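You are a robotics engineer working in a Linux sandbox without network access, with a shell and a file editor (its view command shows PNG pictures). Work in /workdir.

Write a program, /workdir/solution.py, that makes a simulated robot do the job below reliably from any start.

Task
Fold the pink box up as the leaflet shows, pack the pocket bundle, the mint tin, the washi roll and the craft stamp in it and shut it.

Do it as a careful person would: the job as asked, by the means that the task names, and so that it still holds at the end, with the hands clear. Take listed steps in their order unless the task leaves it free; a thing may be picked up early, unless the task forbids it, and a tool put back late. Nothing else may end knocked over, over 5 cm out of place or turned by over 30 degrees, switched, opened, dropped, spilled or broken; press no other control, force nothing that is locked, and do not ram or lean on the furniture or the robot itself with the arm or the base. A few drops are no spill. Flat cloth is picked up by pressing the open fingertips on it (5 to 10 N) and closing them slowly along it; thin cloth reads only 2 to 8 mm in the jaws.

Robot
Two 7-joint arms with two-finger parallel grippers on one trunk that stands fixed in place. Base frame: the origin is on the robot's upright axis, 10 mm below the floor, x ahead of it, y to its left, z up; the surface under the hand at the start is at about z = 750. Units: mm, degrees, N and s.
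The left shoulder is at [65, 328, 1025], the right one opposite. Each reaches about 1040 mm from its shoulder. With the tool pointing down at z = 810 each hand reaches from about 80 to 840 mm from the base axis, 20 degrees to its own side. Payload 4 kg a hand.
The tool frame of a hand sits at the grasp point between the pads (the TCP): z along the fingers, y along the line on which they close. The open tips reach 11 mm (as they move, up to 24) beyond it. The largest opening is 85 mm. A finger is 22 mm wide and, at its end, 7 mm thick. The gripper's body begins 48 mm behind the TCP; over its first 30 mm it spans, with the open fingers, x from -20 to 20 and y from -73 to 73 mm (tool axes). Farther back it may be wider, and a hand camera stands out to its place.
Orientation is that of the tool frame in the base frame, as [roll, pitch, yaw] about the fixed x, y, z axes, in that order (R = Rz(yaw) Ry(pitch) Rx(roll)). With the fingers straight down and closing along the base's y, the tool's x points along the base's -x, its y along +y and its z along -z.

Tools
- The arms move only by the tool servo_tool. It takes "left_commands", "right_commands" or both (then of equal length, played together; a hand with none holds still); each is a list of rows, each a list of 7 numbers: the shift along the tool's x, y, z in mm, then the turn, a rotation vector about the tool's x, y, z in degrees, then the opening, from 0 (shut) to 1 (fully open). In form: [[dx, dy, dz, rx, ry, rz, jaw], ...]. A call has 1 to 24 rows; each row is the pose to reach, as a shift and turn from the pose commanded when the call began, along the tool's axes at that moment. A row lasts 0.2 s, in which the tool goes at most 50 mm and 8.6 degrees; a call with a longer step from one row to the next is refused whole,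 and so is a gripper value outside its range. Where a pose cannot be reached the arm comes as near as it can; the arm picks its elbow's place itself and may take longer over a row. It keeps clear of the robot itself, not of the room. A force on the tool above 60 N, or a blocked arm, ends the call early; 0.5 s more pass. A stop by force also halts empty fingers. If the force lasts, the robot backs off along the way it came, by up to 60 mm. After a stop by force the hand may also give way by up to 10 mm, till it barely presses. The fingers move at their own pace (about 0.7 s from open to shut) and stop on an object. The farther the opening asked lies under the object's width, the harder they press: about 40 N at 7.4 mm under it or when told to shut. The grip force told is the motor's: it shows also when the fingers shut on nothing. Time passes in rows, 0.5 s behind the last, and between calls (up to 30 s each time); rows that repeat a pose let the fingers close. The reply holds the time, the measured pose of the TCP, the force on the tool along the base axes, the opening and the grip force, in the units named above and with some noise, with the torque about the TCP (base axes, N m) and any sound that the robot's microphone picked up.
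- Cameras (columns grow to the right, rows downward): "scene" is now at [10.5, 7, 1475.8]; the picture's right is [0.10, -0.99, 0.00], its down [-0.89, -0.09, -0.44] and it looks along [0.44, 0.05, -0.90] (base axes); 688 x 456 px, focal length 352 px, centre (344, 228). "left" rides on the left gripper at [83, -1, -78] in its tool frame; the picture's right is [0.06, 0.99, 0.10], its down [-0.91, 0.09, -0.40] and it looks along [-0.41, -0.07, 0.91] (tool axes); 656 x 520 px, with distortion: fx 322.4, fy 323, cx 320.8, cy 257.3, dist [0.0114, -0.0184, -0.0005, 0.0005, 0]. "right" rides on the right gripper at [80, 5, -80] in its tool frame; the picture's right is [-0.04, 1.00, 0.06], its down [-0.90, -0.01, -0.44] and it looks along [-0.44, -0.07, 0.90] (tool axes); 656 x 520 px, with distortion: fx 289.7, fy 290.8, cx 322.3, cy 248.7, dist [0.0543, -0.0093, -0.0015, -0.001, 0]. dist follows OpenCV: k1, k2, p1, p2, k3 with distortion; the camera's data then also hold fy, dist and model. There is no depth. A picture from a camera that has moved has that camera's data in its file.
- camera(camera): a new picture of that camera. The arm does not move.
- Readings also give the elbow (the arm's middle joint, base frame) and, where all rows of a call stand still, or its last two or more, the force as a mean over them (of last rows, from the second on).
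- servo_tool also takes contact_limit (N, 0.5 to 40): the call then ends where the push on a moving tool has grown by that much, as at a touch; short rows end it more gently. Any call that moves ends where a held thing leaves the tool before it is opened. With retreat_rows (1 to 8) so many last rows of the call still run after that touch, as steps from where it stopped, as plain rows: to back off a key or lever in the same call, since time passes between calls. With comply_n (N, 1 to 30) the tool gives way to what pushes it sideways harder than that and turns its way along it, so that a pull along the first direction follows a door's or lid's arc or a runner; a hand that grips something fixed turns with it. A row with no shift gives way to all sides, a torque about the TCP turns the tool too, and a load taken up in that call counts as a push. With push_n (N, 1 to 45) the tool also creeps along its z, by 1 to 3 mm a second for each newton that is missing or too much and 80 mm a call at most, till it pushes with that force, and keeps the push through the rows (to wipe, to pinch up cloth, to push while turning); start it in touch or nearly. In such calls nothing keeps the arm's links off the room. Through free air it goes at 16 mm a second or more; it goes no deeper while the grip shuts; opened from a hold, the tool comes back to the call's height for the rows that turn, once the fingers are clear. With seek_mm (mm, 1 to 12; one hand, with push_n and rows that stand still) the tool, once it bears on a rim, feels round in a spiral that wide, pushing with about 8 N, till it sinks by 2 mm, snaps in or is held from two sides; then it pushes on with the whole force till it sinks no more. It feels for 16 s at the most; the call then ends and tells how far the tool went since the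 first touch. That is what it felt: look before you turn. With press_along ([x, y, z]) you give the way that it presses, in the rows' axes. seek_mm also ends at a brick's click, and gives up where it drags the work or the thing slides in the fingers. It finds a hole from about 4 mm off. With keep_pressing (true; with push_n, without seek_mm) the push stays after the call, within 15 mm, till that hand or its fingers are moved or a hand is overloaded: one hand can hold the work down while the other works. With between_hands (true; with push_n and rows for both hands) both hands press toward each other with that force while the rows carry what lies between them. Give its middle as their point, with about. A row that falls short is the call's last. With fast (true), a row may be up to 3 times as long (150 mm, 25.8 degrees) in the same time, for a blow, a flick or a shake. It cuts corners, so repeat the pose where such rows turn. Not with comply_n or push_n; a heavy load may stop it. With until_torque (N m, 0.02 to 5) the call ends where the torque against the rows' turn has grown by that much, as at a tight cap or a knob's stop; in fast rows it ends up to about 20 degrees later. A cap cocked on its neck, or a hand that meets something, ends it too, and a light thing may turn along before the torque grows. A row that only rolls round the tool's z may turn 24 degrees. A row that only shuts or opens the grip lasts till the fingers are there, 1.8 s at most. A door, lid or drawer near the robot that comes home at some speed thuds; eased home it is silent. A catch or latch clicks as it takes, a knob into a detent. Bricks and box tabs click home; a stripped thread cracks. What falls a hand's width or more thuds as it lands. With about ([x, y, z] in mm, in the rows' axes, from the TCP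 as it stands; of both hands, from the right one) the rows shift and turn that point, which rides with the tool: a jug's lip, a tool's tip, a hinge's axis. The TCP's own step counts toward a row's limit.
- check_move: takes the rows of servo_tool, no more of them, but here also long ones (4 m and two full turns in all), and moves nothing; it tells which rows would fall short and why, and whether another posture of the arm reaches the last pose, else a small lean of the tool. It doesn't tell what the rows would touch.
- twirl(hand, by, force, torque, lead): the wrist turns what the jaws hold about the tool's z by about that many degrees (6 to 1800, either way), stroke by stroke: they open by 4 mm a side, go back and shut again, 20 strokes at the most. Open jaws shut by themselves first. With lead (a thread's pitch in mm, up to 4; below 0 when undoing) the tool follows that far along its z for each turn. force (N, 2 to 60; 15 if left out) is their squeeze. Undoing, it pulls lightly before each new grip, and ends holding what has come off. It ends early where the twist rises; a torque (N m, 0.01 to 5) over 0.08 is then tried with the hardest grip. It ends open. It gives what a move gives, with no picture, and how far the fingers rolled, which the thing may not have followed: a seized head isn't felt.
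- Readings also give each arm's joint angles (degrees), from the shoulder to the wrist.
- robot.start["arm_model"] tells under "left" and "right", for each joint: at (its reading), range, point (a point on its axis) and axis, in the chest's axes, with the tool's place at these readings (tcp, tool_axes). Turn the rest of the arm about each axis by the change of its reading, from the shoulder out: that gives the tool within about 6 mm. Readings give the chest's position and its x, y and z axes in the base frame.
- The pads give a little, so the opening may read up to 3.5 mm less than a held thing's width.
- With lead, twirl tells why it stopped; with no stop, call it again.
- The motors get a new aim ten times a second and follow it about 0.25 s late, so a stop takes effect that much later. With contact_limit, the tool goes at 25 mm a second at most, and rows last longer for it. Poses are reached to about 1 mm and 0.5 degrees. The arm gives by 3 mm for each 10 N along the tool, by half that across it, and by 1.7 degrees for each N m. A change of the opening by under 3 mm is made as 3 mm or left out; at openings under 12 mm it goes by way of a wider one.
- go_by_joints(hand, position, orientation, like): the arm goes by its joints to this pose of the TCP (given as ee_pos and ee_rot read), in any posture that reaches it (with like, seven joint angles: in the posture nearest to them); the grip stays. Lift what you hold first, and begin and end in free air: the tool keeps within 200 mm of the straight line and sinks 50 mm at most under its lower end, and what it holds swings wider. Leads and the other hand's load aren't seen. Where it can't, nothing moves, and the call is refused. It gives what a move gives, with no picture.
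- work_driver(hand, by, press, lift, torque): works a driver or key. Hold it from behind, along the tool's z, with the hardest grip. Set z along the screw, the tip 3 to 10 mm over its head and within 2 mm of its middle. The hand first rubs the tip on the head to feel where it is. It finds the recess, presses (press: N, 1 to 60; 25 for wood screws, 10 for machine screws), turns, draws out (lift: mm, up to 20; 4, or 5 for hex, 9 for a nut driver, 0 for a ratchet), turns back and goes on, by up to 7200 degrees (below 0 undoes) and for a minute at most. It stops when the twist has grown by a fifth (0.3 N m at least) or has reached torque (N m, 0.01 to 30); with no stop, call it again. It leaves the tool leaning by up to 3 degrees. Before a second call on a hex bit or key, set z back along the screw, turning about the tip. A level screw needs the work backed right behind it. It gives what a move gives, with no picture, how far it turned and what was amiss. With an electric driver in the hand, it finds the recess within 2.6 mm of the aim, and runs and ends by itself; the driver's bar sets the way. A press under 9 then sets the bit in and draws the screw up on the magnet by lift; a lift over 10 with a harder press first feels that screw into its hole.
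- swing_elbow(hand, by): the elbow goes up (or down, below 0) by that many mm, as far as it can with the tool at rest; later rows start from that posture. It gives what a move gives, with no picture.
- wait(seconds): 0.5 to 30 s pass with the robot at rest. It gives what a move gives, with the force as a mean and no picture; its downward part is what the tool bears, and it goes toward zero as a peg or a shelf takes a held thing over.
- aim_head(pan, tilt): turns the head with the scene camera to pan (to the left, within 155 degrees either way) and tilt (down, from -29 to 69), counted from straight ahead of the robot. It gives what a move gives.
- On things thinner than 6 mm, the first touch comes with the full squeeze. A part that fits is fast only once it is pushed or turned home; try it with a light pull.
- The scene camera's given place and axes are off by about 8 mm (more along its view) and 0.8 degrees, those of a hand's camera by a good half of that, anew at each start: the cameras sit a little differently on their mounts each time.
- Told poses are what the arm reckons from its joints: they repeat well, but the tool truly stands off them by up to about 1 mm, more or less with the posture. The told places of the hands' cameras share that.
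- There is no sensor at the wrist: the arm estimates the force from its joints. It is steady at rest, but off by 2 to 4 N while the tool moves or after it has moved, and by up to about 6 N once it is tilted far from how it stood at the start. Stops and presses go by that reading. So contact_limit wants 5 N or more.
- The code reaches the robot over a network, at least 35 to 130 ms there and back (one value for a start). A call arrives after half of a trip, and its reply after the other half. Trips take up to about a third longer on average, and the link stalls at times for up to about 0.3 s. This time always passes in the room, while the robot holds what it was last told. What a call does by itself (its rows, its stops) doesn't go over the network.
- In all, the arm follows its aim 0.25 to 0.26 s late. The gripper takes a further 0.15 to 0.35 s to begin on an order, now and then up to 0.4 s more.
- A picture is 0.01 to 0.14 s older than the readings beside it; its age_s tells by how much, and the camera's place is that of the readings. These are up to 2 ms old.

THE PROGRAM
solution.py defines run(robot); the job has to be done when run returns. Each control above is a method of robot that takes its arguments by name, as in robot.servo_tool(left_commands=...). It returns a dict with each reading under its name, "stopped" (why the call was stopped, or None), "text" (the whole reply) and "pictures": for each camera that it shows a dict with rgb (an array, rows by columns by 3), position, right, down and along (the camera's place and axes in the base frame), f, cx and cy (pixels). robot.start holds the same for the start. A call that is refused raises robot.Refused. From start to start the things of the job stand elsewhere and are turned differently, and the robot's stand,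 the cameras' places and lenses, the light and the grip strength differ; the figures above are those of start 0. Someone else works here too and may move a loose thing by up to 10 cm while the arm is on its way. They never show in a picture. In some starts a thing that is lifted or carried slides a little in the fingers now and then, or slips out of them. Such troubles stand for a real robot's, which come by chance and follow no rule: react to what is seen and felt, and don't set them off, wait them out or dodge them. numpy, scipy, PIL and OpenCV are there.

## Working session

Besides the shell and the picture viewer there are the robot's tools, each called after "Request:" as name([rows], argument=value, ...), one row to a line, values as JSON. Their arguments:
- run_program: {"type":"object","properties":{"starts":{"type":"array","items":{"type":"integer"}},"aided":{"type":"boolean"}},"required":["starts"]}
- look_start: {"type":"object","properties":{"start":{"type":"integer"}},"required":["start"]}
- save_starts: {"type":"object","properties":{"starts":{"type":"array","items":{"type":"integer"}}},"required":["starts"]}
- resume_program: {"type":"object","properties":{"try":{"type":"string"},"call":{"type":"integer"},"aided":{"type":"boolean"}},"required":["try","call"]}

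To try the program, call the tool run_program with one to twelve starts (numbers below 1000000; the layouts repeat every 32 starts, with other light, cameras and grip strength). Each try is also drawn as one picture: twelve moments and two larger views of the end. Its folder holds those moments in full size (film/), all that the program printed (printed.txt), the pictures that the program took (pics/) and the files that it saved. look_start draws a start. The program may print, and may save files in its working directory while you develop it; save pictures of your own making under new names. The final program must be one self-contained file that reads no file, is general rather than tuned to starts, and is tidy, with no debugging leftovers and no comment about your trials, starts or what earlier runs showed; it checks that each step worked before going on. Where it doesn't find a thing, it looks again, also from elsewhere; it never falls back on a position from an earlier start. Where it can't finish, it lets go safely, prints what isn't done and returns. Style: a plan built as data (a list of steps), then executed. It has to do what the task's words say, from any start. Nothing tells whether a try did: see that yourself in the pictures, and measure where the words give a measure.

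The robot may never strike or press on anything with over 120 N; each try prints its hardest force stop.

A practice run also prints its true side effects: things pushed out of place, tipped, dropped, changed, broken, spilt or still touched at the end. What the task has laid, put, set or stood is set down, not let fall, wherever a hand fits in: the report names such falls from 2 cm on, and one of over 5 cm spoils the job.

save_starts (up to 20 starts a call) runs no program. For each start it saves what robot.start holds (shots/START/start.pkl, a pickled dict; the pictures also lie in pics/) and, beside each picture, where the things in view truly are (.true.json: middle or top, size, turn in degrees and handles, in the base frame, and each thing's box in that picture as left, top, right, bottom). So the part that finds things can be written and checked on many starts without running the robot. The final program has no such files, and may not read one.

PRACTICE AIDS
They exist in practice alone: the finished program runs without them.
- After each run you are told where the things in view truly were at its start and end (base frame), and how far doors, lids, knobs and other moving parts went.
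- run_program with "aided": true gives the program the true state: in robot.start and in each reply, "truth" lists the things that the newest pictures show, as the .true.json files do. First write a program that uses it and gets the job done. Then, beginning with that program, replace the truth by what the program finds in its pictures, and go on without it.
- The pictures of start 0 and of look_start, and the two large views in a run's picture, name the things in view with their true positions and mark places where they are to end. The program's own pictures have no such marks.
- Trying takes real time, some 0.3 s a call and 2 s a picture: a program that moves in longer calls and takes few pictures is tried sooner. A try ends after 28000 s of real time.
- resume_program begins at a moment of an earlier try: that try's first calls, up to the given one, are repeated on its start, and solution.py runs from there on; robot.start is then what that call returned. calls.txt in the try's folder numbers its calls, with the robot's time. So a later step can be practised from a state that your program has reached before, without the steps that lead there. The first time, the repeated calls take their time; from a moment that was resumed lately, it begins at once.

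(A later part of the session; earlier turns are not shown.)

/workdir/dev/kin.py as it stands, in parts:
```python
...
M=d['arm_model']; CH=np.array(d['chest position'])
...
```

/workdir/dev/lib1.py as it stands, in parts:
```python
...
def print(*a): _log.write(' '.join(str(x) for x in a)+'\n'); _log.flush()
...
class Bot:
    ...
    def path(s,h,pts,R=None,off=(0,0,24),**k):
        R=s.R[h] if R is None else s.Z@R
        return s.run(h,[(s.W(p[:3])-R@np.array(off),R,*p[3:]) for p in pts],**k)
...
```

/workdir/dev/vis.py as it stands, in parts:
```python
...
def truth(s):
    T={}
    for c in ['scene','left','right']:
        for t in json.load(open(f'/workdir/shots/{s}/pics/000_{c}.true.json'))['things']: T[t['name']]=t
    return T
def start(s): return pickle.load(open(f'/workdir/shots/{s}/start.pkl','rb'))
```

```bash
cd /workdir && cat dev/lib1.py && ls dev runs && tail -60 solution.py
```

```text
import numpy as np, cv2, pickle, json
from scipy.spatial.transform import Rotation as Rot
_log=open('log.txt','w')
def print(*a): _log.write(' '.join(str(x) for x in a)+'\n'); _log.flush()
def unit(v):
    v=np.asarray(v,float); return v/np.linalg.norm(v)
def rot(axis,deg): return Rot.from_rotvec(unit(axis)*np.radians(deg)).as_matrix()
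DOWN=np.array([[-1.,0,0],[0,1,0],[0,0,-1]])
def ori(yaw=0,lx=0,ly=0):
    "tool down, yawed, its body leaning toward +X by lx and +Y by ly"
    return Rot.from_rotvec(np.radians([-ly,lx,0])).as_matrix()@rot([0,0,1],yaw)@DOWN
def things(r):
    t=r.get('truth',[]); t=t['things'] if isinstance(t,dict) else t
    return {x['name'].replace('pink box ',''):x for x in t}
def extra(r):
    return ' | '.join(l for l in r['text'].split('\n') if l and not l.startswith(('clock','left_','right_','chest','head pan','left joints allow','right joints allow')))
PIV={'left side':(81.5,0),'right side':(-81.5,0),'front wall':(0,76.5),'back wall':(0,-76.5)}
def true_frame(r):
    T=things(r); A=[];B=[]
    for k,v in PIV.items():
        if k in T: A.append(v);B.append(T[k]['pivot'][:2])
    A.append((0,0));B.append(T['pink box']['centre'][:2])
    A=np.array(A,float);B=np.array(B,float)
    Z=rot([0,0,1],T['pink box']['yaw']-180)
    c=(B-A@Z[:2,:2].T).mean(0)
    return np.array([*c,(T['pink box']['foot_top_z'][0]+T['pink box']['centre'][2]-1.5)/2]),Z
def tipz(j):
    return -33.2+np.sqrt(57.5**2-(42.7*j-5.7)**2)
class Bot:
    def __init__(s,robot,z=None):
        s.r=robot; s.last=robot.start; s.p={}; s.R={}; s.j={}; s.z=z
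        for h in ('left','right'):
            s.sync(h); s.j[h]=min(1,s.last[h+'_finger_gap']/85)
        s.frame()
    def frame(s):
        s.c,s.Z=true_frame(s.last)
        if s.z: s.c[2]=s.z
    def W(s,p): return s.c+s.Z@np.array(p,float)
    def sync(s,h):
        s.p[h]=np.array(s.last[h+'_ee_pos'],float)
        s.R[h]=Rot.from_euler('xyz',s.last[h+'_ee_rot'],degrees=True).as_matrix()
    def local(s,h,off=(0,0,24)):
        R=Rot.from_euler('xyz',s.last[h+'_ee_rot'],degrees=True).as_matrix()
        return s.Z.T@(np.array(s.last[h+'_ee_pos'])+R@np.array(off)-s.c)
    def run(s,h,way,j=None,v=45,w=8,hold=0,**kw):
        if j is not None: s.j[h]=j
        p0,R0=s.p[h],s.R[h]; P=[]
        for x in way:
            p,R=x[:2]; vv=x[2] if len(x)>2 else v
            rv=Rot.from_matrix(R0.T@R).as_rotvec()
            n=int(max(1,np.ceil(np.linalg.norm(p-p0)/vv),np.ceil(np.degrees(np.linalg.norm(rv))/w)))
            P+=[(p0+(p-p0)*k/n,R0@Rot.from_rotvec(rv*k/n).as_matrix()) for k in range(1,n+1)]
            p0,R0=p,R
        P+=[P[-1]]*hold
        while P:
            c,P=P[:24],P[24:]
            rows=[list(s.R[h].T@(a-s.p[h]))+list(np.degrees(Rot.from_matrix(s.R[h].T@B).as_rotvec()))+[s.j[h]] for a,B in c]
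            s.last=s.r.servo_tool(**{h+'_commands':[[float(x) for x in r] for r in rows]},**kw)
            s.p[h],s.R[h]=c[-1]
            ex=extra(s.last)
            if ex: print('   NOTE',ex[:260],s.last[h+'_joint angles'] if 'short' in ex else '')
            if s.last['stopped'] or 'short' in ex or 'push_n' in kw:
                s.sync(h)
                if s.last['stopped']: break
        return s.last
    def path(s,h,pts,R=None,off=(0,0,24),**k):
        R=s.R[h] if R is None else s.Z@R
        return s.run(h,[(s.W(p[:3])-R@np.array(off),R,*p[3:]) for p in pts],**k)
    def up(s,h,z=90,**k):
        p=s.local(h); return s.path(h,[(p[0],p[1],max(z,p[2]))],**k)
    def hop(s,h,p,R,z=90,**k):
        q=s.local(h); R=s.Z@R; off=np.array([0,0,24.]); z=max(z,p[2])
        return s.run(h,[(s.W((q[0],q[1],max(z,q[2])))-s.R[h]@off,s.R[h]),(s.W((p[0],p[1],z))-R@off,R),(s.W(p)-R@off,R)],**k)
    def press(s,h,x,y,R,f=35,z=90):
        s.hop(h,(x,y,10),R,z,j=0)
        s.run(h,[(s.p[h],s.R[h])],hold=2,push_n=f,press_along=[float(x) for x in s.R[h].T@[0,0,-1]],keep_pressing=True)
        s.show('press',h)
    def release(s,h,z=90):
        s.up(h,z); s.sync(h)
    def wait(s,t): s.last=s.r.wait(seconds=t)
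    def show(s,tag,h=None):
        r=s.last; T=things(r); o=f"{tag} t={r['clock']}"
        for k in ([h] if h else ['left','right']): o+=f" {k[0]}:{s.local(k).round(1).tolist()} F{r[k+'_force']}".replace(', ',',')
        if 'pink box' in T: o+=f" box{T['pink box']['centre']} {T['pink box']['yaw']}".replace('.0','')+(f" tilt{T['pink box']['tilt']}" if T['pink box']['tilt'] else '')
        o+=' '+' '.join(f"{''.join(w[0] for w in k.split())}={v['now']:.0f}" for k,v in sorted(T.items()) if 'now' in v and abs(v['now'])>0.6)
        print(o)
def raise_panel(b,h,H,u,L,R,top,hold,half=11,first=55):
    "H hinge point, u outward direction"
    H=np.array([*H,0.]);u=np.array([*u,0.]);ez=np.array([0,0,1.])
    P=lambda a,z,v=None:(*(H+u*(a+half)+ez*z),)+((v,) if v else ())
    b.hop(h,P(L+5,4),R,70,j=0)
    b.path(h,[P(L+5,.3),P(L-9,.3,5)],R); b.show('edge',h)
    b.path(h,[P((L-9)*np.cos(t),.3+(L-5)*np.sin(t)) for t in np.radians(np.arange(5,first+1,5))],R); b.show('stroke1',h)
    b.path(h,[P(L*.6,L+5,10),P(L+6,L,15),P(L+6,1.5,20)],R); b.show('rest',h); b.frame()
    r=L-13
    pts=[P(L*np.cos(t)+1.5*np.sin(t)-2,max(1.5,L*np.sin(t)-13),8) for t in np.radians(np.arange(15,91,7.5))]
    pts+=[P(r*np.cos(t)+1.5*np.sin(t)-2,1.5+r*np.sin(t)-1.5*np.cos(t)) for t in np.radians(np.linspace(100,top,int((top-100)/10)+2))]
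    b.path(h,pts,R); b.show('stroke2',h)
    if hold: b.wait(hold)
    b.path(h,pts[::-2][:-3]+[P(L*.7,L+25)],R); b.show('rest',h); b.frame()
def fold_ear(b,h,sx,sy,R,top=165,hold=0,z=9,r=42):
    H=np.array([81.5*sx,73.5*sy]); pts=[]
    for a in np.linspace(-35,top,int((top+35)/12)+1):
        t=np.radians(a); d=np.array([-sx*np.sin(t),sy*np.cos(t)]); n=np.array([sx*np.cos(t),sy*np.sin(t)])
        sup=11*abs(n@R[:2,0])+9*abs(n@R[:2,1])
        pts.append((*(H+r*d+(1.5+sup)*n),z))
    b.hop(h,pts[0],R,80,j=0)
    b.path(h,pts[:11],R); b.show('ear mid',h)
    b.path(h,pts[11:],R); b.show('ear',h)
    if hold: b.wait(hold)
    b.path(h,pts[::-2][1:6]+[(*pts[::-2][5][:2],80)],R); b.show('ear rest',h)
dev:
kin.py
lib0.py
lib1.py
log.sh
mont.py
ortho.py
vis.py

runs:
003_start21
004_start21
005_start3
006_start3
007_start3
008_start3
009_start3
010_start3
011_start3
012_start3
013_start3
014_start3
015_start3
        return s.run(h,[(s.W((q[0],q[1],max(z,q[2])))-s.R[h]@off,s.R[h]),(s.W((p[0],p[1],z))-R@off,R),(s.W(p)-R@off,R)],**k)
    def press(s,h,x,y,R,f=35,z=90):
        s.hop(h,(x,y,10),R,z,j=0)
        s.run(h,[(s.p[h],s.R[h])],hold=2,push_n=f,press_along=[float(x) for x in s.R[h].T@[0,0,-1]],keep_pressing=True)
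        s.show('press',h)
    def release(s,h,z=90):
        s.up(h,z); s.sync(h)
    def wait(s,t): s.last=s.r.wait(seconds=t)
    def show(s,tag,h=None):
        r=s.last; T=things(r); o=f"{tag} t={r['clock']}"
        for k in ([h] if h else ['left','right']): o+=f" {k[0]}:{s.local(k).round(1).tolist()} F{r[k+'_force']}".replace(', ',',')
        if 'pink box' in T: o+=f" box{T['pink box']['centre']} {T['pink box']['yaw']}".replace('.0','')+(f" tilt{T['pink box']['tilt']}" if T['pink box']['tilt'] else '')
        o+=' '+' '.join(f"{''.join(w[0] for w in k.split())}={v['now']:.0f}" for k,v in sorted(T.items()) if 'now' in v and abs(v['now'])>0.6)
        print(o)
def raise_panel(b,h,H,u,L,R,top,hold,half=11,first=55):
    "H hinge point, u outward direction"
    H=np.array([*H,0.]);u=np.array([*u,0.]);ez=np.array([0,0,1.])
    P=lambda a,z,v=None:(*(H+u*(a+half)+ez*z),)+((v,) if v else ())
    b.hop(h,P(L+5,4),R,70,j=0)
    b.path(h,[P(L+5,.3),P(L-9,.3,5)],R); b.show('edge',h)
    b.path(h,[P((L-9)*np.cos(t),.3+(L-5)*np.sin(t)) for t in np.radians(np.arange(5,first+1,5))],R); b.show('stroke1',h)
    b.path(h,[P(L*.6,L+5,10),P(L+6,L,15),P(L+6,1.5,20)],R); b.show('rest',h); b.frame()
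    r=L-13
    pts=[P(L*np.cos(t)+1.5*np.sin(t)-2,max(1.5,L*np.sin(t)-13),8) for t in np.radians(np.arange(15,91,7.5))]
    pts+=[P(r*np.cos(t)+1.5*np.sin(t)-2,1.5+r*np.sin(t)-1.5*np.cos(t)) for t in np.radians(np.linspace(100,top,int((top-100)/10)+2))]
    b.path(h,pts,R); b.show('stroke2',h)
    if hold: b.wait(hold)
    b.path(h,pts[::-2][:-3]+[P(L*.7,L+25)],R); b.show('rest',h); b.frame()
def fold_ear(b,h,sx,sy,R,top=165,hold=0,z=9,r=42):
    H=np.array([81.5*sx,73.5*sy]); pts=[]
    for a in np.linspace(-35,top,int((top+35)/12)+1):
        t=np.radians(a); d=np.array([-sx*np.sin(t),sy*np.cos(t)]); n=np.array([sx*np.cos(t),sy*np.sin(t)])
        sup=11*abs(n@R[:2,0])+9*abs(n@R[:2,1])
        pts.append((*(H+r*d+(1.5+sup)*n),z))
    b.hop(h,pts[0],R,80,j=0)
    b.path(h,pts[:11],R); b.show('ear mid',h)
    b.path(h,pts[11:],R); b.show('ear',h)
    if hold: b.wait(hold)
    b.path(h,pts[::-2][1:6]+[(*pts[::-2][5][:2],80)],R); b.show('ear rest',h)
def run(robot):
    b=Bot(robot,735.8)
    off=(0,0,11)
    b.hop('right',(0,-25,10),ori())
    b.path('right',[(0,-25,0,5)],ori(),off); b.show('press','right')
    b.path('right',[(-8,-55,0)],ori(8),off,v=4); b.show('drag','right')
    b.path('right',[(5,-35,0)],ori(3),off,v=4); b.show('drag','right')
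    b.frame()
    b.hop('right',(-147,-15,40),ori(),40,j=0)
    b.press('left',20,20,ori(0,10,15))
    raise_panel(b,'right',(-81.5,-15),(-1,0),49,ori(0,-1),128,6)
    b.hop('right',(-100,-150,90),ori())
    b.release('left',20)
    b.press('left',-15,20,ori(0,-10,15),z=20)
    b.hop('right',(147,-130,90),ori())
    raise_panel(b,'right',(81.5,-15),(1,0),49,ori(0,1),128,6)
    fold_ear(b,'right',1,-1,ori(),top=150)
    b.release('left',20)
    b.hop('right',(0,-130,90),ori())
    b.press('left',20,20,ori(0,10,15),z=20,f=15)
    fold_ear(b,'right',-1,-1,ori(),top=170)
```

View /workdir/start0/pics/000_scene.png

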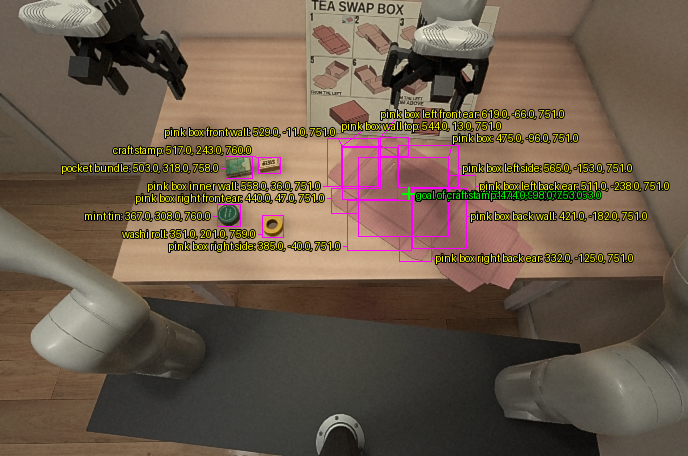

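```bash
cd /workdir && ls -lt v | head -40; ls runs/003_start21/pics runs/004_start21/pics; cat dev/vis.py dev/kin.py dev/ortho.py dev/mont.py dev/log.sh
```

```text
total 9772
-rw-r--r-- 1 agent agent 4552164 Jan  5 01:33 a.png
-rw-r--r-- 1 agent agent 2736094 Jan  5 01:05 m1.png
-rw-r--r-- 1 agent agent 2715644 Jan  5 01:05 m0.png
runs/003_start21/pics:
000_left.json
000_left.png
000_right.json
000_right.png
000_scene.json
000_scene.png
002_right.json
002_right.png
004_right.json
004_right.png
006_right.json
006_right.png
009_right.json
009_right.png
011_right.json
011_right.png
015_right.json
015_right.png
017_right.json
017_right.png
019_right.json
019_right.png
020_scene.json
020_scene.png

runs/004_start21/pics:
000_left.json
000_left.png
000_right.json
000_right.png
000_scene.json
000_scene.png
015_scene.json
015_scene.png
016_right.json
016_right.png
030_scene.json
030_scene.png
031_right.json
031_right.png
032_left.json
032_left.png
050_scene.json
050_scene.png
051_right.json
051_right.png
052_left.json
052_left.png
import numpy as np,cv2,pickle,json
def proj(p,P):
    d=P-p['position']; z=np.maximum(d@p['along'],1e-3); x=d@p['right']/z; y=d@p['down']/z
    k1,k2,p1,p2,k3=p.get('dist',[0]*5); r2=np.minimum(x*x+y*y,3); f=1+k1*r2+k2*r2*r2
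    xd=x*f+2*p1*x*y+p2*(r2+2*x*x); yd=y*f+p1*(r2+2*y*y)+2*p2*x*y
    return xd*p['f']+p['cx'],yd*p.get('fy',p['f'])+p['cy']
def truth(s):
    T={}
    for c in ['scene','left','right']:
        for t in json.load(open(f'/workdir/shots/{s}/pics/000_{c}.true.json'))['things']: T[t['name']]=t
    return T
def start(s): return pickle.load(open(f'/workdir/shots/{s}/start.pkl','rb'))
import pickle,numpy as np
from scipy.spatial.transform import Rotation as Rot
d=pickle.load(open('/workdir/shots/3/start.pkl','rb'))
M=d['arm_model']; CH=np.array(d['chest position'])
def fk(h,q):
    m=M[h]; R=np.eye(3); t=np.zeros(3); pts=[];axs=[]
    for i in range(7):
        p=np.array(m['point'][i]); a=np.array(m['axis'][i]); a/=np.linalg.norm(a)
        pts.append(R@p+t+CH); axs.append(R@a)
        r=Rot.from_rotvec(a*np.radians(q[i]-m['at'][i])).as_matrix()
        t=t+R@(p-r@p); R=R@r
    return R@np.array(m['tcp'])+t+CH, R@np.array(m['tool_axes']).T, np.array(pts), np.array(axs)
if __name__=='__main__':
    np.set_printoptions(precision=2,suppress=True)
    for h in ('left','right'): print(*fk(h,np.zeros(7)),sep='\n')
    print(fk('left',[6.1, 90.5, -96.1, 86.4, 91.8, 71.8, 175.3])[:2])
import pickle,numpy as np,cv2
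out=pickle.load(open('runs/003_start21/out.pkl','rb'))
T={}
for r in out:
    tr=r['truth']
    for t in (tr['things'] if isinstance(tr,dict) else tr): T[t['name']]=t
c=np.array(T['pink box']['centre']); 
a=np.array(T['pink box inner wall']['pivot'])-np.array(T['pink box lid flap']['pivot']); a/=np.linalg.norm(a)
ex=np.array([a[1],-a[0],0]); ey=a
c=(np.array(T['pink box front wall']['pivot'])+np.array(T['pink box back wall']['pivot']))/2
print(c,ex,ey)
def L(p): d=np.array(p)-c; return np.round([d@ex,d@ey,d[2]],1)
for k,t in T.items():
    if 'pivot' in t: print(k,'c',L(t['centre']),'piv',L(t['pivot']),t['axis'],[L(h) for h in t.get('handles',[])],t['shut_open'])
def proj(p,P):
    d=P-p['position']; x=d@p['right']/(d@p['along']); y=d@p['down']/(d@p['along'])
    k1,k2,p1,p2,k3=p.get('dist',[0]*5); r2=x*x+y*y; f=1+k1*r2+k2*r2*r2
    xd=x*f+2*p1*x*y+p2*(r2+2*x*x); yd=y*f+p1*(r2+2*y*y)+2*p2*x*y
    return xd*p['f']+p['cx'],yd*p.get('fy',p['f'])+p['cy']
ims=[]
S=3.5
for r,(y0,y1) in zip(out[5:8],[(0,220),(-160,60),(-340,-120)]):
    p=r['pictures']['right']
    Y,X=np.meshgrid(np.arange(y1,y0,-1/S),np.arange(145,-145,-1/S))
    P=c+X[...,None]*ex+Y[...,None]*ey+[0,0,1.5]
    u,v=proj(p,P)
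    im=cv2.remap(p['rgb'][...,::-1].copy(),u.astype('f4'),v.astype('f4'),cv2.INTER_CUBIC)
    im=cv2.convertScaleAbs(im,alpha=1.5)
    for y in range(y0,y1,20):
        cv2.line(im,(int((y1-y)*S),0),(int((y1-y)*S),8),(0,255,255)); cv2.putText(im,str(y),(int((y1-y)*S)-15,20),0,0.4,(0,0,0))
    for x in range(-140,141,20):
        cv2.line(im,(0,int((145-x)*S)),(8,int((145-x)*S)),(0,255,255)); cv2.putText(im,str(x),(10,int((145-x)*S)+4),0,0.4,(0,0,0))
    ims.append(im)
cv2.imwrite('v/a.png',np.hstack(ims))
import sys,numpy as np,cv2
# usage: mont.py out cols scale rot180 files...
out,cols,sc,r=sys.argv[1],int(sys.argv[2]),float(sys.argv[3]),int(sys.argv[4])
ims=[]
for f in sys.argv[5:]:
    im=cv2.imread(f)
    if r and 'scene' not in f: im=im[::-1,::-1].copy()
    im=cv2.resize(im,None,fx=sc,fy=sc,interpolation=cv2.INTER_AREA if sc<1 else cv2.INTER_CUBIC)
    cv2.putText(im,f.split('/')[-1][:-4],(5,15),0,0.5,(0,255,255),1)
    ims.append(im)
H=max(i.shape[0] for i in ims);W=max(i.shape[1] for i in ims)
rows=(len(ims)+cols-1)//cols
M=np.zeros((rows*H,cols*W,3),np.uint8)
for k,i in enumerate(ims): M[k//cols*H:k//cols*H+i.shape[0],k%cols*W:k%cols*W+i.shape[1]]=i
cv2.imwrite(out,M)
#!/bin/bash
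cat $(ls -d /workdir/runs/* | tail -${1:-1} | head -1)/log.txt
```

```bash
cd /workdir && cat shots/3/pics/*scene.true.json | python3 -c "
import json,sys
t=json.load(sys.stdin)
t=t['things'] if isinstance(t,dict) else t
for x in t: print(json.dumps(x))
"; cat runs/015_start3/log.txt; cat runs/014_start3/log.txt
```

```text
{"name": "pink box", "centre": [444.0, -170.0, 737.0], "size": [163.0, 153.0, 3.0], "yaw": 177.0, "tilt": 0, "foot_top_z": [736.0, 739.0], "box": [398, 199, 457, 260]}
{"name": "pocket bundle", "centre": [429.0, 64.0, 745.0], "size": [58.0, 44.0, 18.0], "yaw": -117.0, "tilt": 0, "foot_top_z": [736.0, 753.0], "box": [330, 210, 356, 234]}
{"name": "pink box inside", "top": [444.0, -172.0, 739.0], "size": [136.0, 116.0], "yaw": 177.0}
{"name": "mint tin", "centre": [495.0, 166.0, 745.0], "size": [48.0, 48.0, 19.0], "yaw": 39.0, "tilt": 0, "foot_top_z": [736.0, 755.0], "box": [303, 189, 320, 206]}
{"name": "washi roll", "centre": [515.0, 58.0, 745.0], "size": [45.0, 45.0, 18.0], "yaw": 25.0, "tilt": 0, "foot_top_z": [736.0, 754.0], "box": [341, 188, 357, 205]}
{"name": "craft stamp", "centre": [398.0, 171.0, 746.0], "size": [50.0, 28.0, 20.0], "yaw": 159.0, "tilt": 0, "foot_top_z": [736.0, 756.0], "box": [294, 216, 312, 237]}
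{"name": "pink box back wall", "centre": [439.0, -272.0, 737.0], "moves": "turns", "axis": [-1.0, 0.05, 0.0], "pivot": [440.0, -247.0, 737.0], "now": -0.0, "shut_open": [90.0, 0.0], "box": [457, 207, 476, 263]}
{"name": "pink box left back ear", "centre": [545.0, -276.0, 737.0], "handles": [[534.0, -297.0, 737.0]], "moves": "turns", "axis": [-1.0, 0.05, 0.0], "pivot": [547.0, -249.0, 737.0], "now": 0.0, "shut_open": [90.0, 0.0], "box": [455, 194, 476, 209]}
{"name": "pink box left side", "centre": [550.0, -176.0, 737.0], "moves": "turns", "axis": [-0.05, -1.0, 0.0], "pivot": [525.0, -174.0, 737.0], "now": -0.0, "shut_open": [90.0, 0.0], "box": [404, 186, 456, 207]}
{"name": "pink box lid", "centre": [434.0, -368.0, 737.0], "moves": "turns", "axis": [-1.0, 0.05, 0.0], "pivot": [438.0, -296.0, 737.0], "now": 0.0, "shut_open": [90.0, 0.0], "box": [474, 211, 533, 270]}
{"name": "pink box left lid wing", "centre": [530.0, -375.0, 737.0], "handles": [[543.0, -387.0, 737.0]], "moves": "turns", "axis": [-0.05, -1.0, 0.0], "pivot": [511.0, -371.0, 737.0], "now": 0.0, "shut_open": [90.0, 0.0], "box": [477, 202, 524, 218]}
{"name": "pink box right back ear", "centre": [333.0, -266.0, 737.0], "handles": [[336.0, -287.0, 737.0]], "moves": "turns", "axis": [-1.0, 0.05, 0.0], "pivot": [334.0, -238.0, 737.0], "now": 0.0, "shut_open": [90.0, 0.0], "box": [455, 260, 478, 279]}
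{"name": "pink box right side", "centre": [338.0, -165.0, 737.0], "moves": "turns", "axis": [0.05, 1.0, 0.0], "pivot": [362.0, -167.0, 737.0], "now": -0.0, "shut_open": [90.0, 0.0], "box": [397, 250, 455, 277]}
{"name": "pink box right lid wing", "centre": [338.0, -366.0, 737.0], "handles": [[324.0, -377.0, 737.0]], "moves": "turns", "axis": [0.05, 1.0, 0.0], "pivot": [357.0, -364.0, 737.0], "now": 0.0, "shut_open": [90.0, 0.0], "box": [478, 261, 530, 284]}
{"name": "pink box front wall", "centre": [449.0, -69.0, 737.0], "moves": "turns", "axis": [1.0, -0.05, 0.0], "pivot": [447.0, -94.0, 737.0], "now": -0.0, "shut_open": [90.0, 0.0], "box": [379, 196, 403, 250]}
{"name": "pink box left front ear", "centre": [554.0, -73.0, 737.0], "handles": [[546.0, -50.0, 737.0]], "moves": "turns", "axis": [1.0, -0.05, 0.0], "pivot": [554.0, -102.0, 737.0], "now": -0.0, "shut_open": [90.0, 0.0], "box": [384, 185, 405, 199]}
press t=3.8 r:[0.5,-24.9,-10.5] F[-0.6,-0.5,10.1] box[444, -170, 737] 177 
drag t=6.0 r:[-7.2,-52.8,-10.6] F[1.3,0.9,8.1] box[434, -189, 737] -179 
drag t=7.8 r:[5.1,-35.9,-10.6] F[-0.4,-3.2,6.9] box[445, -179, 737] 179 
press t=15.6 l:[20.7,18.8,4.5] F[-2.6,7.1,17.8] box[446, -179, 737] 179 
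edge t=18.4 r:[-137.8,-16.4,0.1] F[-7.9,-2.3,2.4] box[449, -181, 737] 179 
stroke1 t=21.2 r:[-115.4,-14.4,37.2] F[-0.7,-1.4,1.9] box[449, -181, 737] 179 
rest t=24.0 r:[-147.1,-14.8,2.3] F[0.4,-2.2,1.6] box[449, -181, 737] 179 
stroke2 t=27.8 r:[-68.7,-15.1,30.8] F[-0.6,0.1,1.8] box[449, -182, 737] 179 
rest t=37.0 r:[-126.6,-15.0,74.2] F[0.3,-0.5,1.0] box[449, -182, 737] 179 
press t=42.6 l:[-15.2,20.1,4.3] F[-6.4,10.2,31.6] box[450, -181, 737] 179 
edge t=48.1 r:[141.0,-16.3,2.9] F[14.0,-0.5,0.2] box[449, -182, 737] 179 ls=2
stroke1 t=50.9 r:[116.2,-15.2,37.0] F[0.4,-1.3,2.0] box[449, -182, 737] 179 
rest t=52.9 r:[147.9,-14.9,2.0] F[0.7,-0.6,1.2] box[449, -182, 737] 179 
stroke2 t=56.7 r:[69.7,-15.5,31.7] F[0.4,-0.4,1.4] box[450, -183, 737] 179 
rest t=66.1 r:[127.4,-15.1,74.2] F[0.7,-2.3,1.6] box[450, -183, 737] 179 
ear mid t=70.6 r:[40.0,-85.1,9.5] F[0.3,-0.7,2.5] box[450, -183, 737] 179 
ear t=72.4 r:[47.5,-44.5,9.7] F[1.4,-1.8,1.6] box[450, -183, 737] 179 
ear rest t=75.2 r:[76.5,-117.7,80.0] F[0.5,-1.3,1.0] box[450, -183, 737] 179 
press t=80.9 l:[18.9,20.1,4.5] F[-2.0,3.8,13.3] box[450, -183, 737] 179 
ear mid t=85.7 r:[-40.8,-87.7,9.5] F[0.3,-2.2,1.0] box[450, -183, 737] 179 
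ear t=87.7 r:[-60.5,-34.7,9.7] F[0.2,-0.9,1.6] box[450, -183, 737] 179 
ear rest t=89.8 r:[-61.0,-112.9,79.9] F[0.5,-2.1,0.2] box[450, -183, 737] 179 
l press t=20.9 l:[478.3, -180.9, 762.5] F[-2.2, 7.0, 16.6] r:[298.3, -173.1, 769.8] F[1.1, -1.0, 2.5] box[444.0, -170.0, 737.0] 177.0 tilt0 
r x t=23.1 l:[482.9, -182.6, 762.7] F[6.6, 0.3, 13.8] r:[310.1, -163.4, 759.9] F[-11.2, -2.8, 3.8] box[451.0, -173.0, 737.0] 177.0 tilt0 
a6 t=24.1 l:[483.0, -182.6, 762.7] F[6.7, 0.2, 13.4] r:[310.5, -163.6, 763.2] F[-11.0, -2.1, 1.0] box[451.0, -173.0, 737.0] 177.0 tilt0 rs=4.2
a12 t=25.1 l:[483.0, -182.6, 762.7] F[6.9, 0.1, 13.4] r:[310.9, -163.9, 767.5] F[-10.0, -1.5, 0.4] box[451.0, -173.0, 737.0] 177.0 tilt0 rs=9.0
a16 t=26.1 l:[483.1, -182.6, 762.7] F[6.9, 0.0, 13.3] r:[311.6, -163.6, 771.0] F[-9.2, -1.4, 0.3] box[452.0, -173.0, 737.0] 177.0 tilt0 rs=13.1
a20 t=27.1 l:[483.3, -182.6, 762.7] F[7.1, 0.0, 13.3] r:[312.7, -163.7, 773.7] F[-8.8, -0.7, 0.8] box[452.0, -173.0, 737.0] 177.0 tilt0 rs=16.5
a25 t=28.1 l:[483.4, -182.7, 762.7] F[7.4, -0.2, 13.1] r:[313.8, -163.9, 777.4] F[-10.3, -0.3, 1.2] box[452.0, -173.0, 737.0] 177.0 tilt0 rs=20.9
a30 t=29.1 l:[483.5, -182.7, 762.8] F[7.6, -0.3, 13.0] r:[315.9, -164.1, 781.7] F[-10.5, -2.1, 2.5] box[452.0, -173.0, 737.0] 177.0 tilt0 rs=26.6
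a40 t=30.3 l:[483.2, -182.6, 762.8] F[6.8, -0.1, 13.4] r:[327.0, -163.6, 788.8] F[1.9, -1.4, 1.3] box[452.0, -173.0, 737.0] 177.0 tilt0 rs=7.5
a50 t=31.5 l:[483.1, -182.6, 762.8] F[6.6, -0.1, 13.5] r:[331.6, -163.9, 794.5] F[0.7, -1.6, 1.9] box[452.0, -173.0, 737.0] 177.0 tilt0 rs=7.5
a60 t=32.7 l:[483.0, -182.6, 762.8] F[6.5, -0.1, 13.5] r:[338.0, -164.7, 799.1] F[0.5, -1.5, 3.0] box[452.0, -173.0, 737.0] 177.0 tilt0 rs=7.5
rel t=34.7 l:[482.8, -182.7, 762.6] F[6.4, -0.1, 13.5] r:[303.2, -164.3, 799.4] F[1.8, -0.1, 2.4] box[451.0, -173.0, 737.0] 177.0 tilt0 rs=7.5
```

```bash
cd /workdir && python3 dev/mont.py v/a.png 2 1.3 0 runs/003_start21/pics/00{2,4,6,9}_right.png
```

```text
(no output)
```

View /workdir/v/a.png

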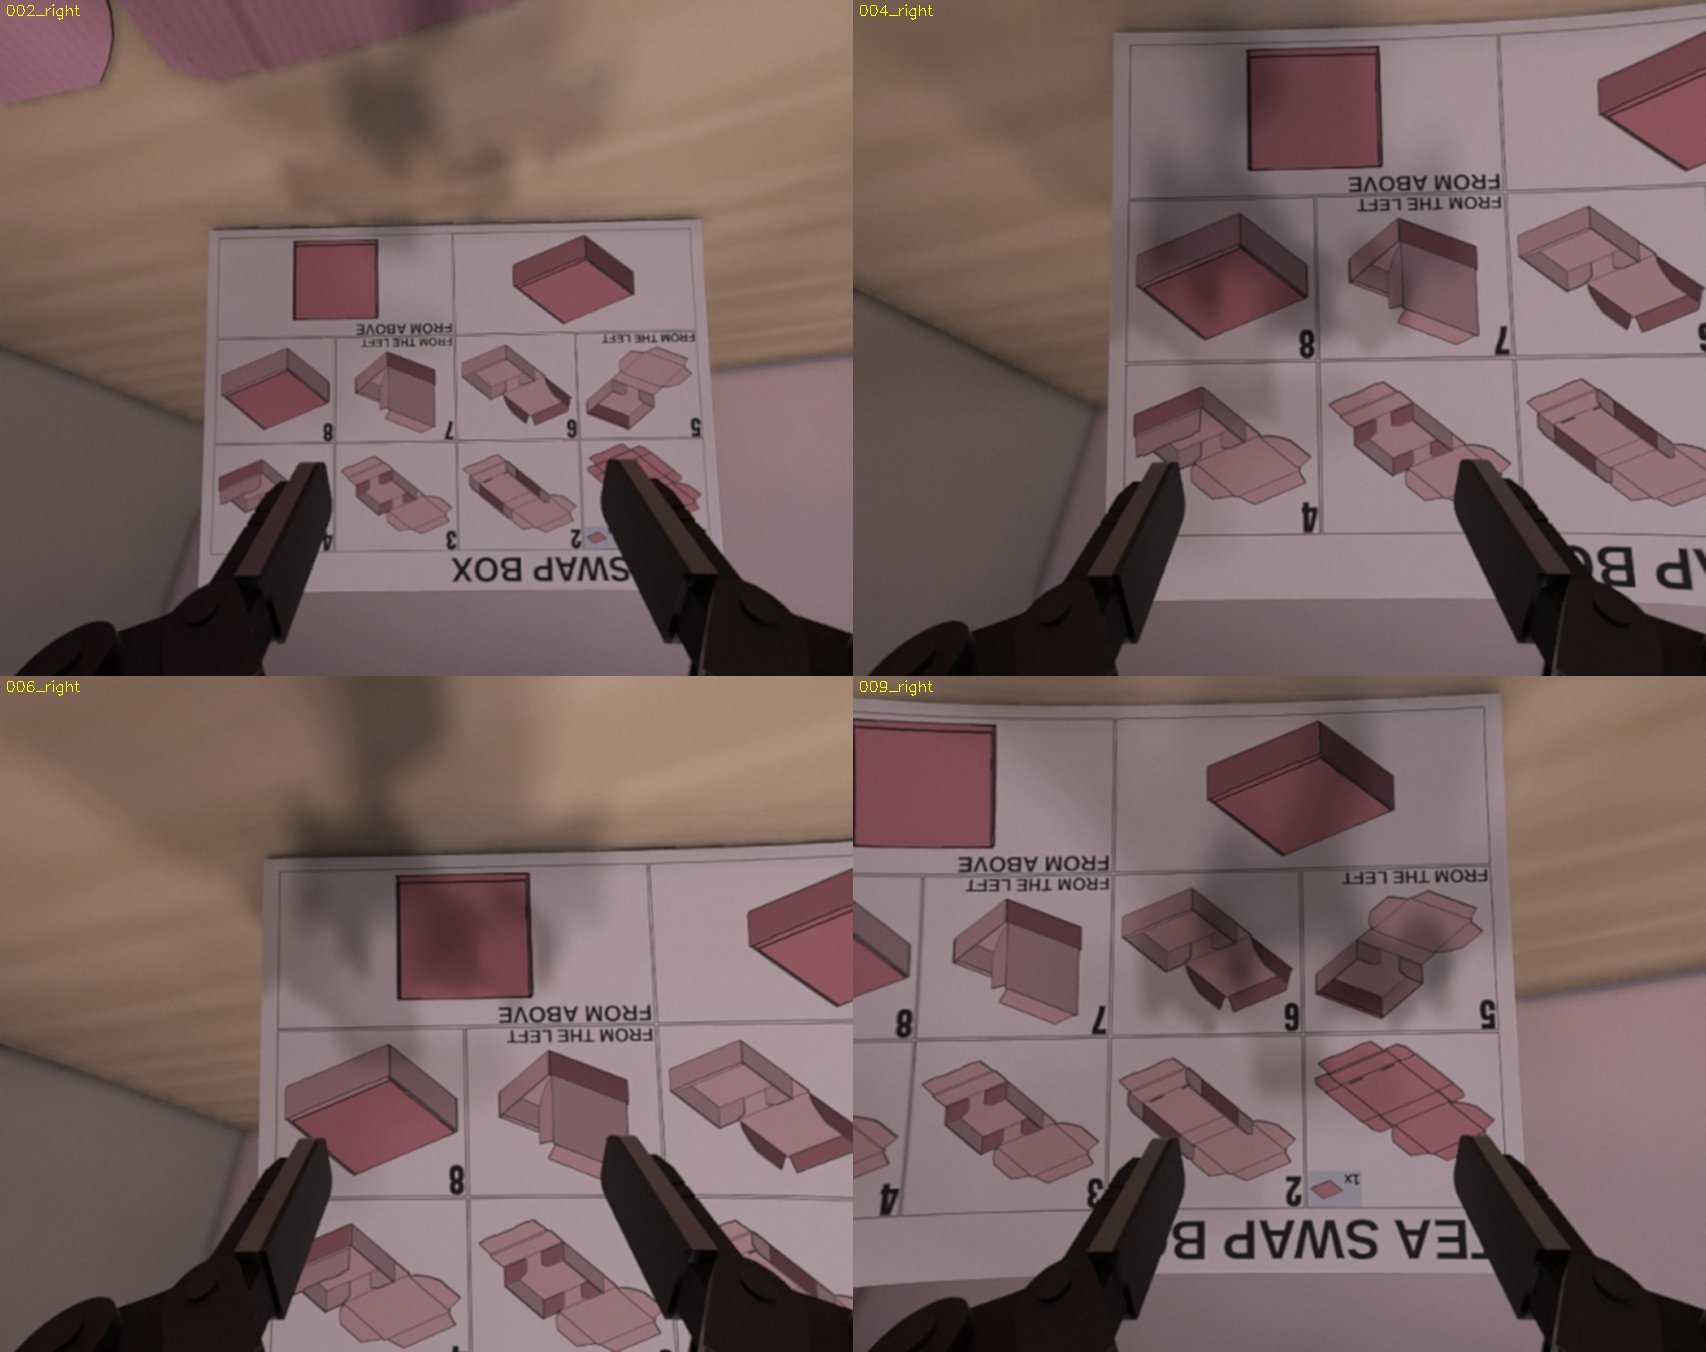

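```bash
cd /workdir && python3 dev/kin.py; python3 - <<'E'
import sys; sys.path.insert(0,'dev')
from kin import *
from vis import *
print(M['left']['range'])
for s in range(32):
    T=truth(s); d=start(s)
    b=T['pink box']
    print(s,b['centre'],b['yaw'],[ [int(x) for x in T[k]['centre'][:2]] for k in ('pocket bundle','mint tin','washi roll','craft stamp') if k in T],[k for k in T if not k.startswith(('pink','pocket','mint','washi','craft'))])
E
```

```text
[  60.02  328.39 2069.27]
[[-1. -0.  0.]
 [ 0. -1. -0.]
 [ 0. -0.  1.]]
[[  60.1   329.9   896.3 ]
 [  60.1   335.29 1024.7 ]
 [  60.06  341.62 1235.1 ]
 [  60.05  335.24 1445.41]
 [  59.96  328.92 1653.85]
 [  59.98  328.64 1759.77]
 [  59.99  328.47 1927.27]]
[[ 0.  0. -1.]
 [-0.  1.  0.]
 [-0. -0.  1.]
 [ 0.  1.  0.]
 [-0. -0.  1.]
 [ 0.  1.  0.]
 [ 0. -0.  1.]]
[  60.21 -328.89 2069.29]
[[-1. -0.  0.]
 [ 0. -1. -0.]
 [ 0. -0.  1.]]
[[  60.1  -330.1   896.3 ]
 [  60.08 -335.48 1024.7 ]
 [  60.11 -341.84 1235.13]
 [  60.12 -335.49 1445.44]
 [  60.13 -329.08 1653.82]
 [  60.16 -328.95 1759.79]
 [  60.23 -328.8  1927.19]]
[[ 0.  0.  1.]
 [ 0.  1.  0.]
 [ 0. -0. -1.]
 [-0.  1.  0.]
 [-0.  0. -1.]
 [ 0.  1.  0.]
 [-0.  0. -1.]]
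(array([ 465.71, -141.34,  784.69]), array([[-0.04,  1.  , -0.  ],
       [ 0.91,  0.03, -0.41],
       [-0.41, -0.02, -0.91]]))
[[-175.0, 175.0], [-126.0, 126.0], [-175.0, 175.0], [2.0, 145.0], [-175.0, 175.0], [-117.0, 117.0], [-175.0, 175.0]]
0 [475.0, -96.0, 751.0] 148.0 [[503, 318], [367, 308], [351, 201], [517, 243]] []
1 [500.0, -233.0, 733.0] 175.0 [[634, 112], [549, 152], [578, 209], [660, 173]] []
2 [463.0, -190.0, 740.0] 171.0 [[404, 48], [572, 114], [404, 153], [566, 209]] []
3 [444.0, -170.0, 737.0] 177.0 [[429, 64], [495, 166], [515, 58], [398, 171]] []
4 [409.0, -300.0, 744.0] -175.0 [[401, 188], [502, 111], [522, 12], [355, 14]] ['leaflet']
5 [615.0, -256.0, 733.0] -145.0 [[473, 251], [600, 157], [621, 269], [513, 135]] []
6 [439.0, -292.0, 738.0] -158.0 [[461, 177], [571, 196], [552, 74], [395, 41]] []
7 [679.0, -244.0, 735.0] 152.0 [[659, 268], [761, 241], [645, 106], [759, 142]] []
8 [447.0, -147.0, 734.0] 173.0 [[380, 325], [473, 203], [471, 306], [357, 208]] ['leaflet']
9 [515.0, -243.0, 733.0] -172.0 [[400, 243], [450, 159], [574, 125], [526, 225]] []
10 [427.0, -374.0, 739.0] 145.0 [[474, 161], [378, 113], [382, 7], [474, 54]] []
11 [431.0, -239.0, 747.0] -172.0 [[390, 59], [441, 190], [372, 185], [466, 72]] []
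12 [476.0, -247.0, 749.0] -150.0 [[414, 144], [442, 219], [498, 168], [518, 54]] []
13 [441.0, -158.0, 750.0] -180.0 [[368, 78], [460, 119], [431, 202], [327, 225]] []
14 [423.0, -67.0, 734.0] 170.0 [[413, 183], [531, 196], [308, 288], [474, 309]] []
15 [402.0, -129.0, 733.0] -159.0 [[386, 137], [379, 240], [456, 228], [459, 99]] []
16 [483.0, -19.0, 746.0] 166.0 [[404, 243], [392, 358], [533, 253], [527, 352]] []
17 [408.0, -230.0, 751.0] 175.0 [[402, 109], [328, 252], [431, 258], [493, 162]] ['leaflet']
18 [416.0, -175.0, 748.0] 136.0 [[453, 220], [403, 104], [539, 145], [533, 240]] ['leaflet']
19 [527.0, -198.0, 740.0] -172.0 [[489, 51], [459, 198], [556, 186], [557, 80]] []
20 [447.0, -158.0, 732.0] -170.0 [[391, 189], [520, 134], [393, 102], [511, 237]] []
21 [416.0, -172.0, 747.0] 177.0 [[392, 211], [368, 126], [523, 84], [487, 272]] ['leaflet']
22 [467.0, -257.0, 738.0] -160.0 [[568, 218], [567, 91], [458, 91], [505, 218]] []
23 [499.0, -379.0, 743.0] -162.0 [[468, 99], [560, 25], [503, 164], [393, 9]] []
24 [439.0, -307.0, 751.0] -175.0 [[384, 89], [469, 164], [383, 189], [498, 66]] ['leaflet']
25 [465.0, -213.0, 741.0] 145.0 [[503, 210], [419, 222], [522, 69], [390, 101]] ['leaflet']
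26 [468.0, -2.0, 750.0] -162.0 [[533, 327], [485, 252], [436, 322], [429, 230]] []
27 [509.0, -174.0, 745.0] -177.0 [[471, 60], [594, 47], [515, 181], [573, 133]] []
28 [444.0, -238.0, 739.0] 172.0 [[332, 21], [496, 53], [330, 184], [473, 130]] ['leaflet']
29 [482.0, -221.0, 751.0] -172.0 [[516, 86], [391, 212], [413, 89], [468, 205]] []
30 [578.0, -211.0, 740.0] -153.0 [[505, 184], [582, 112], [627, 223], [485, 97]] []
31 [349.0, -284.0, 737.0] 172.0 [[387, 167], [512, 138], [343, 52], [512, 33]] ['leaflet']
```

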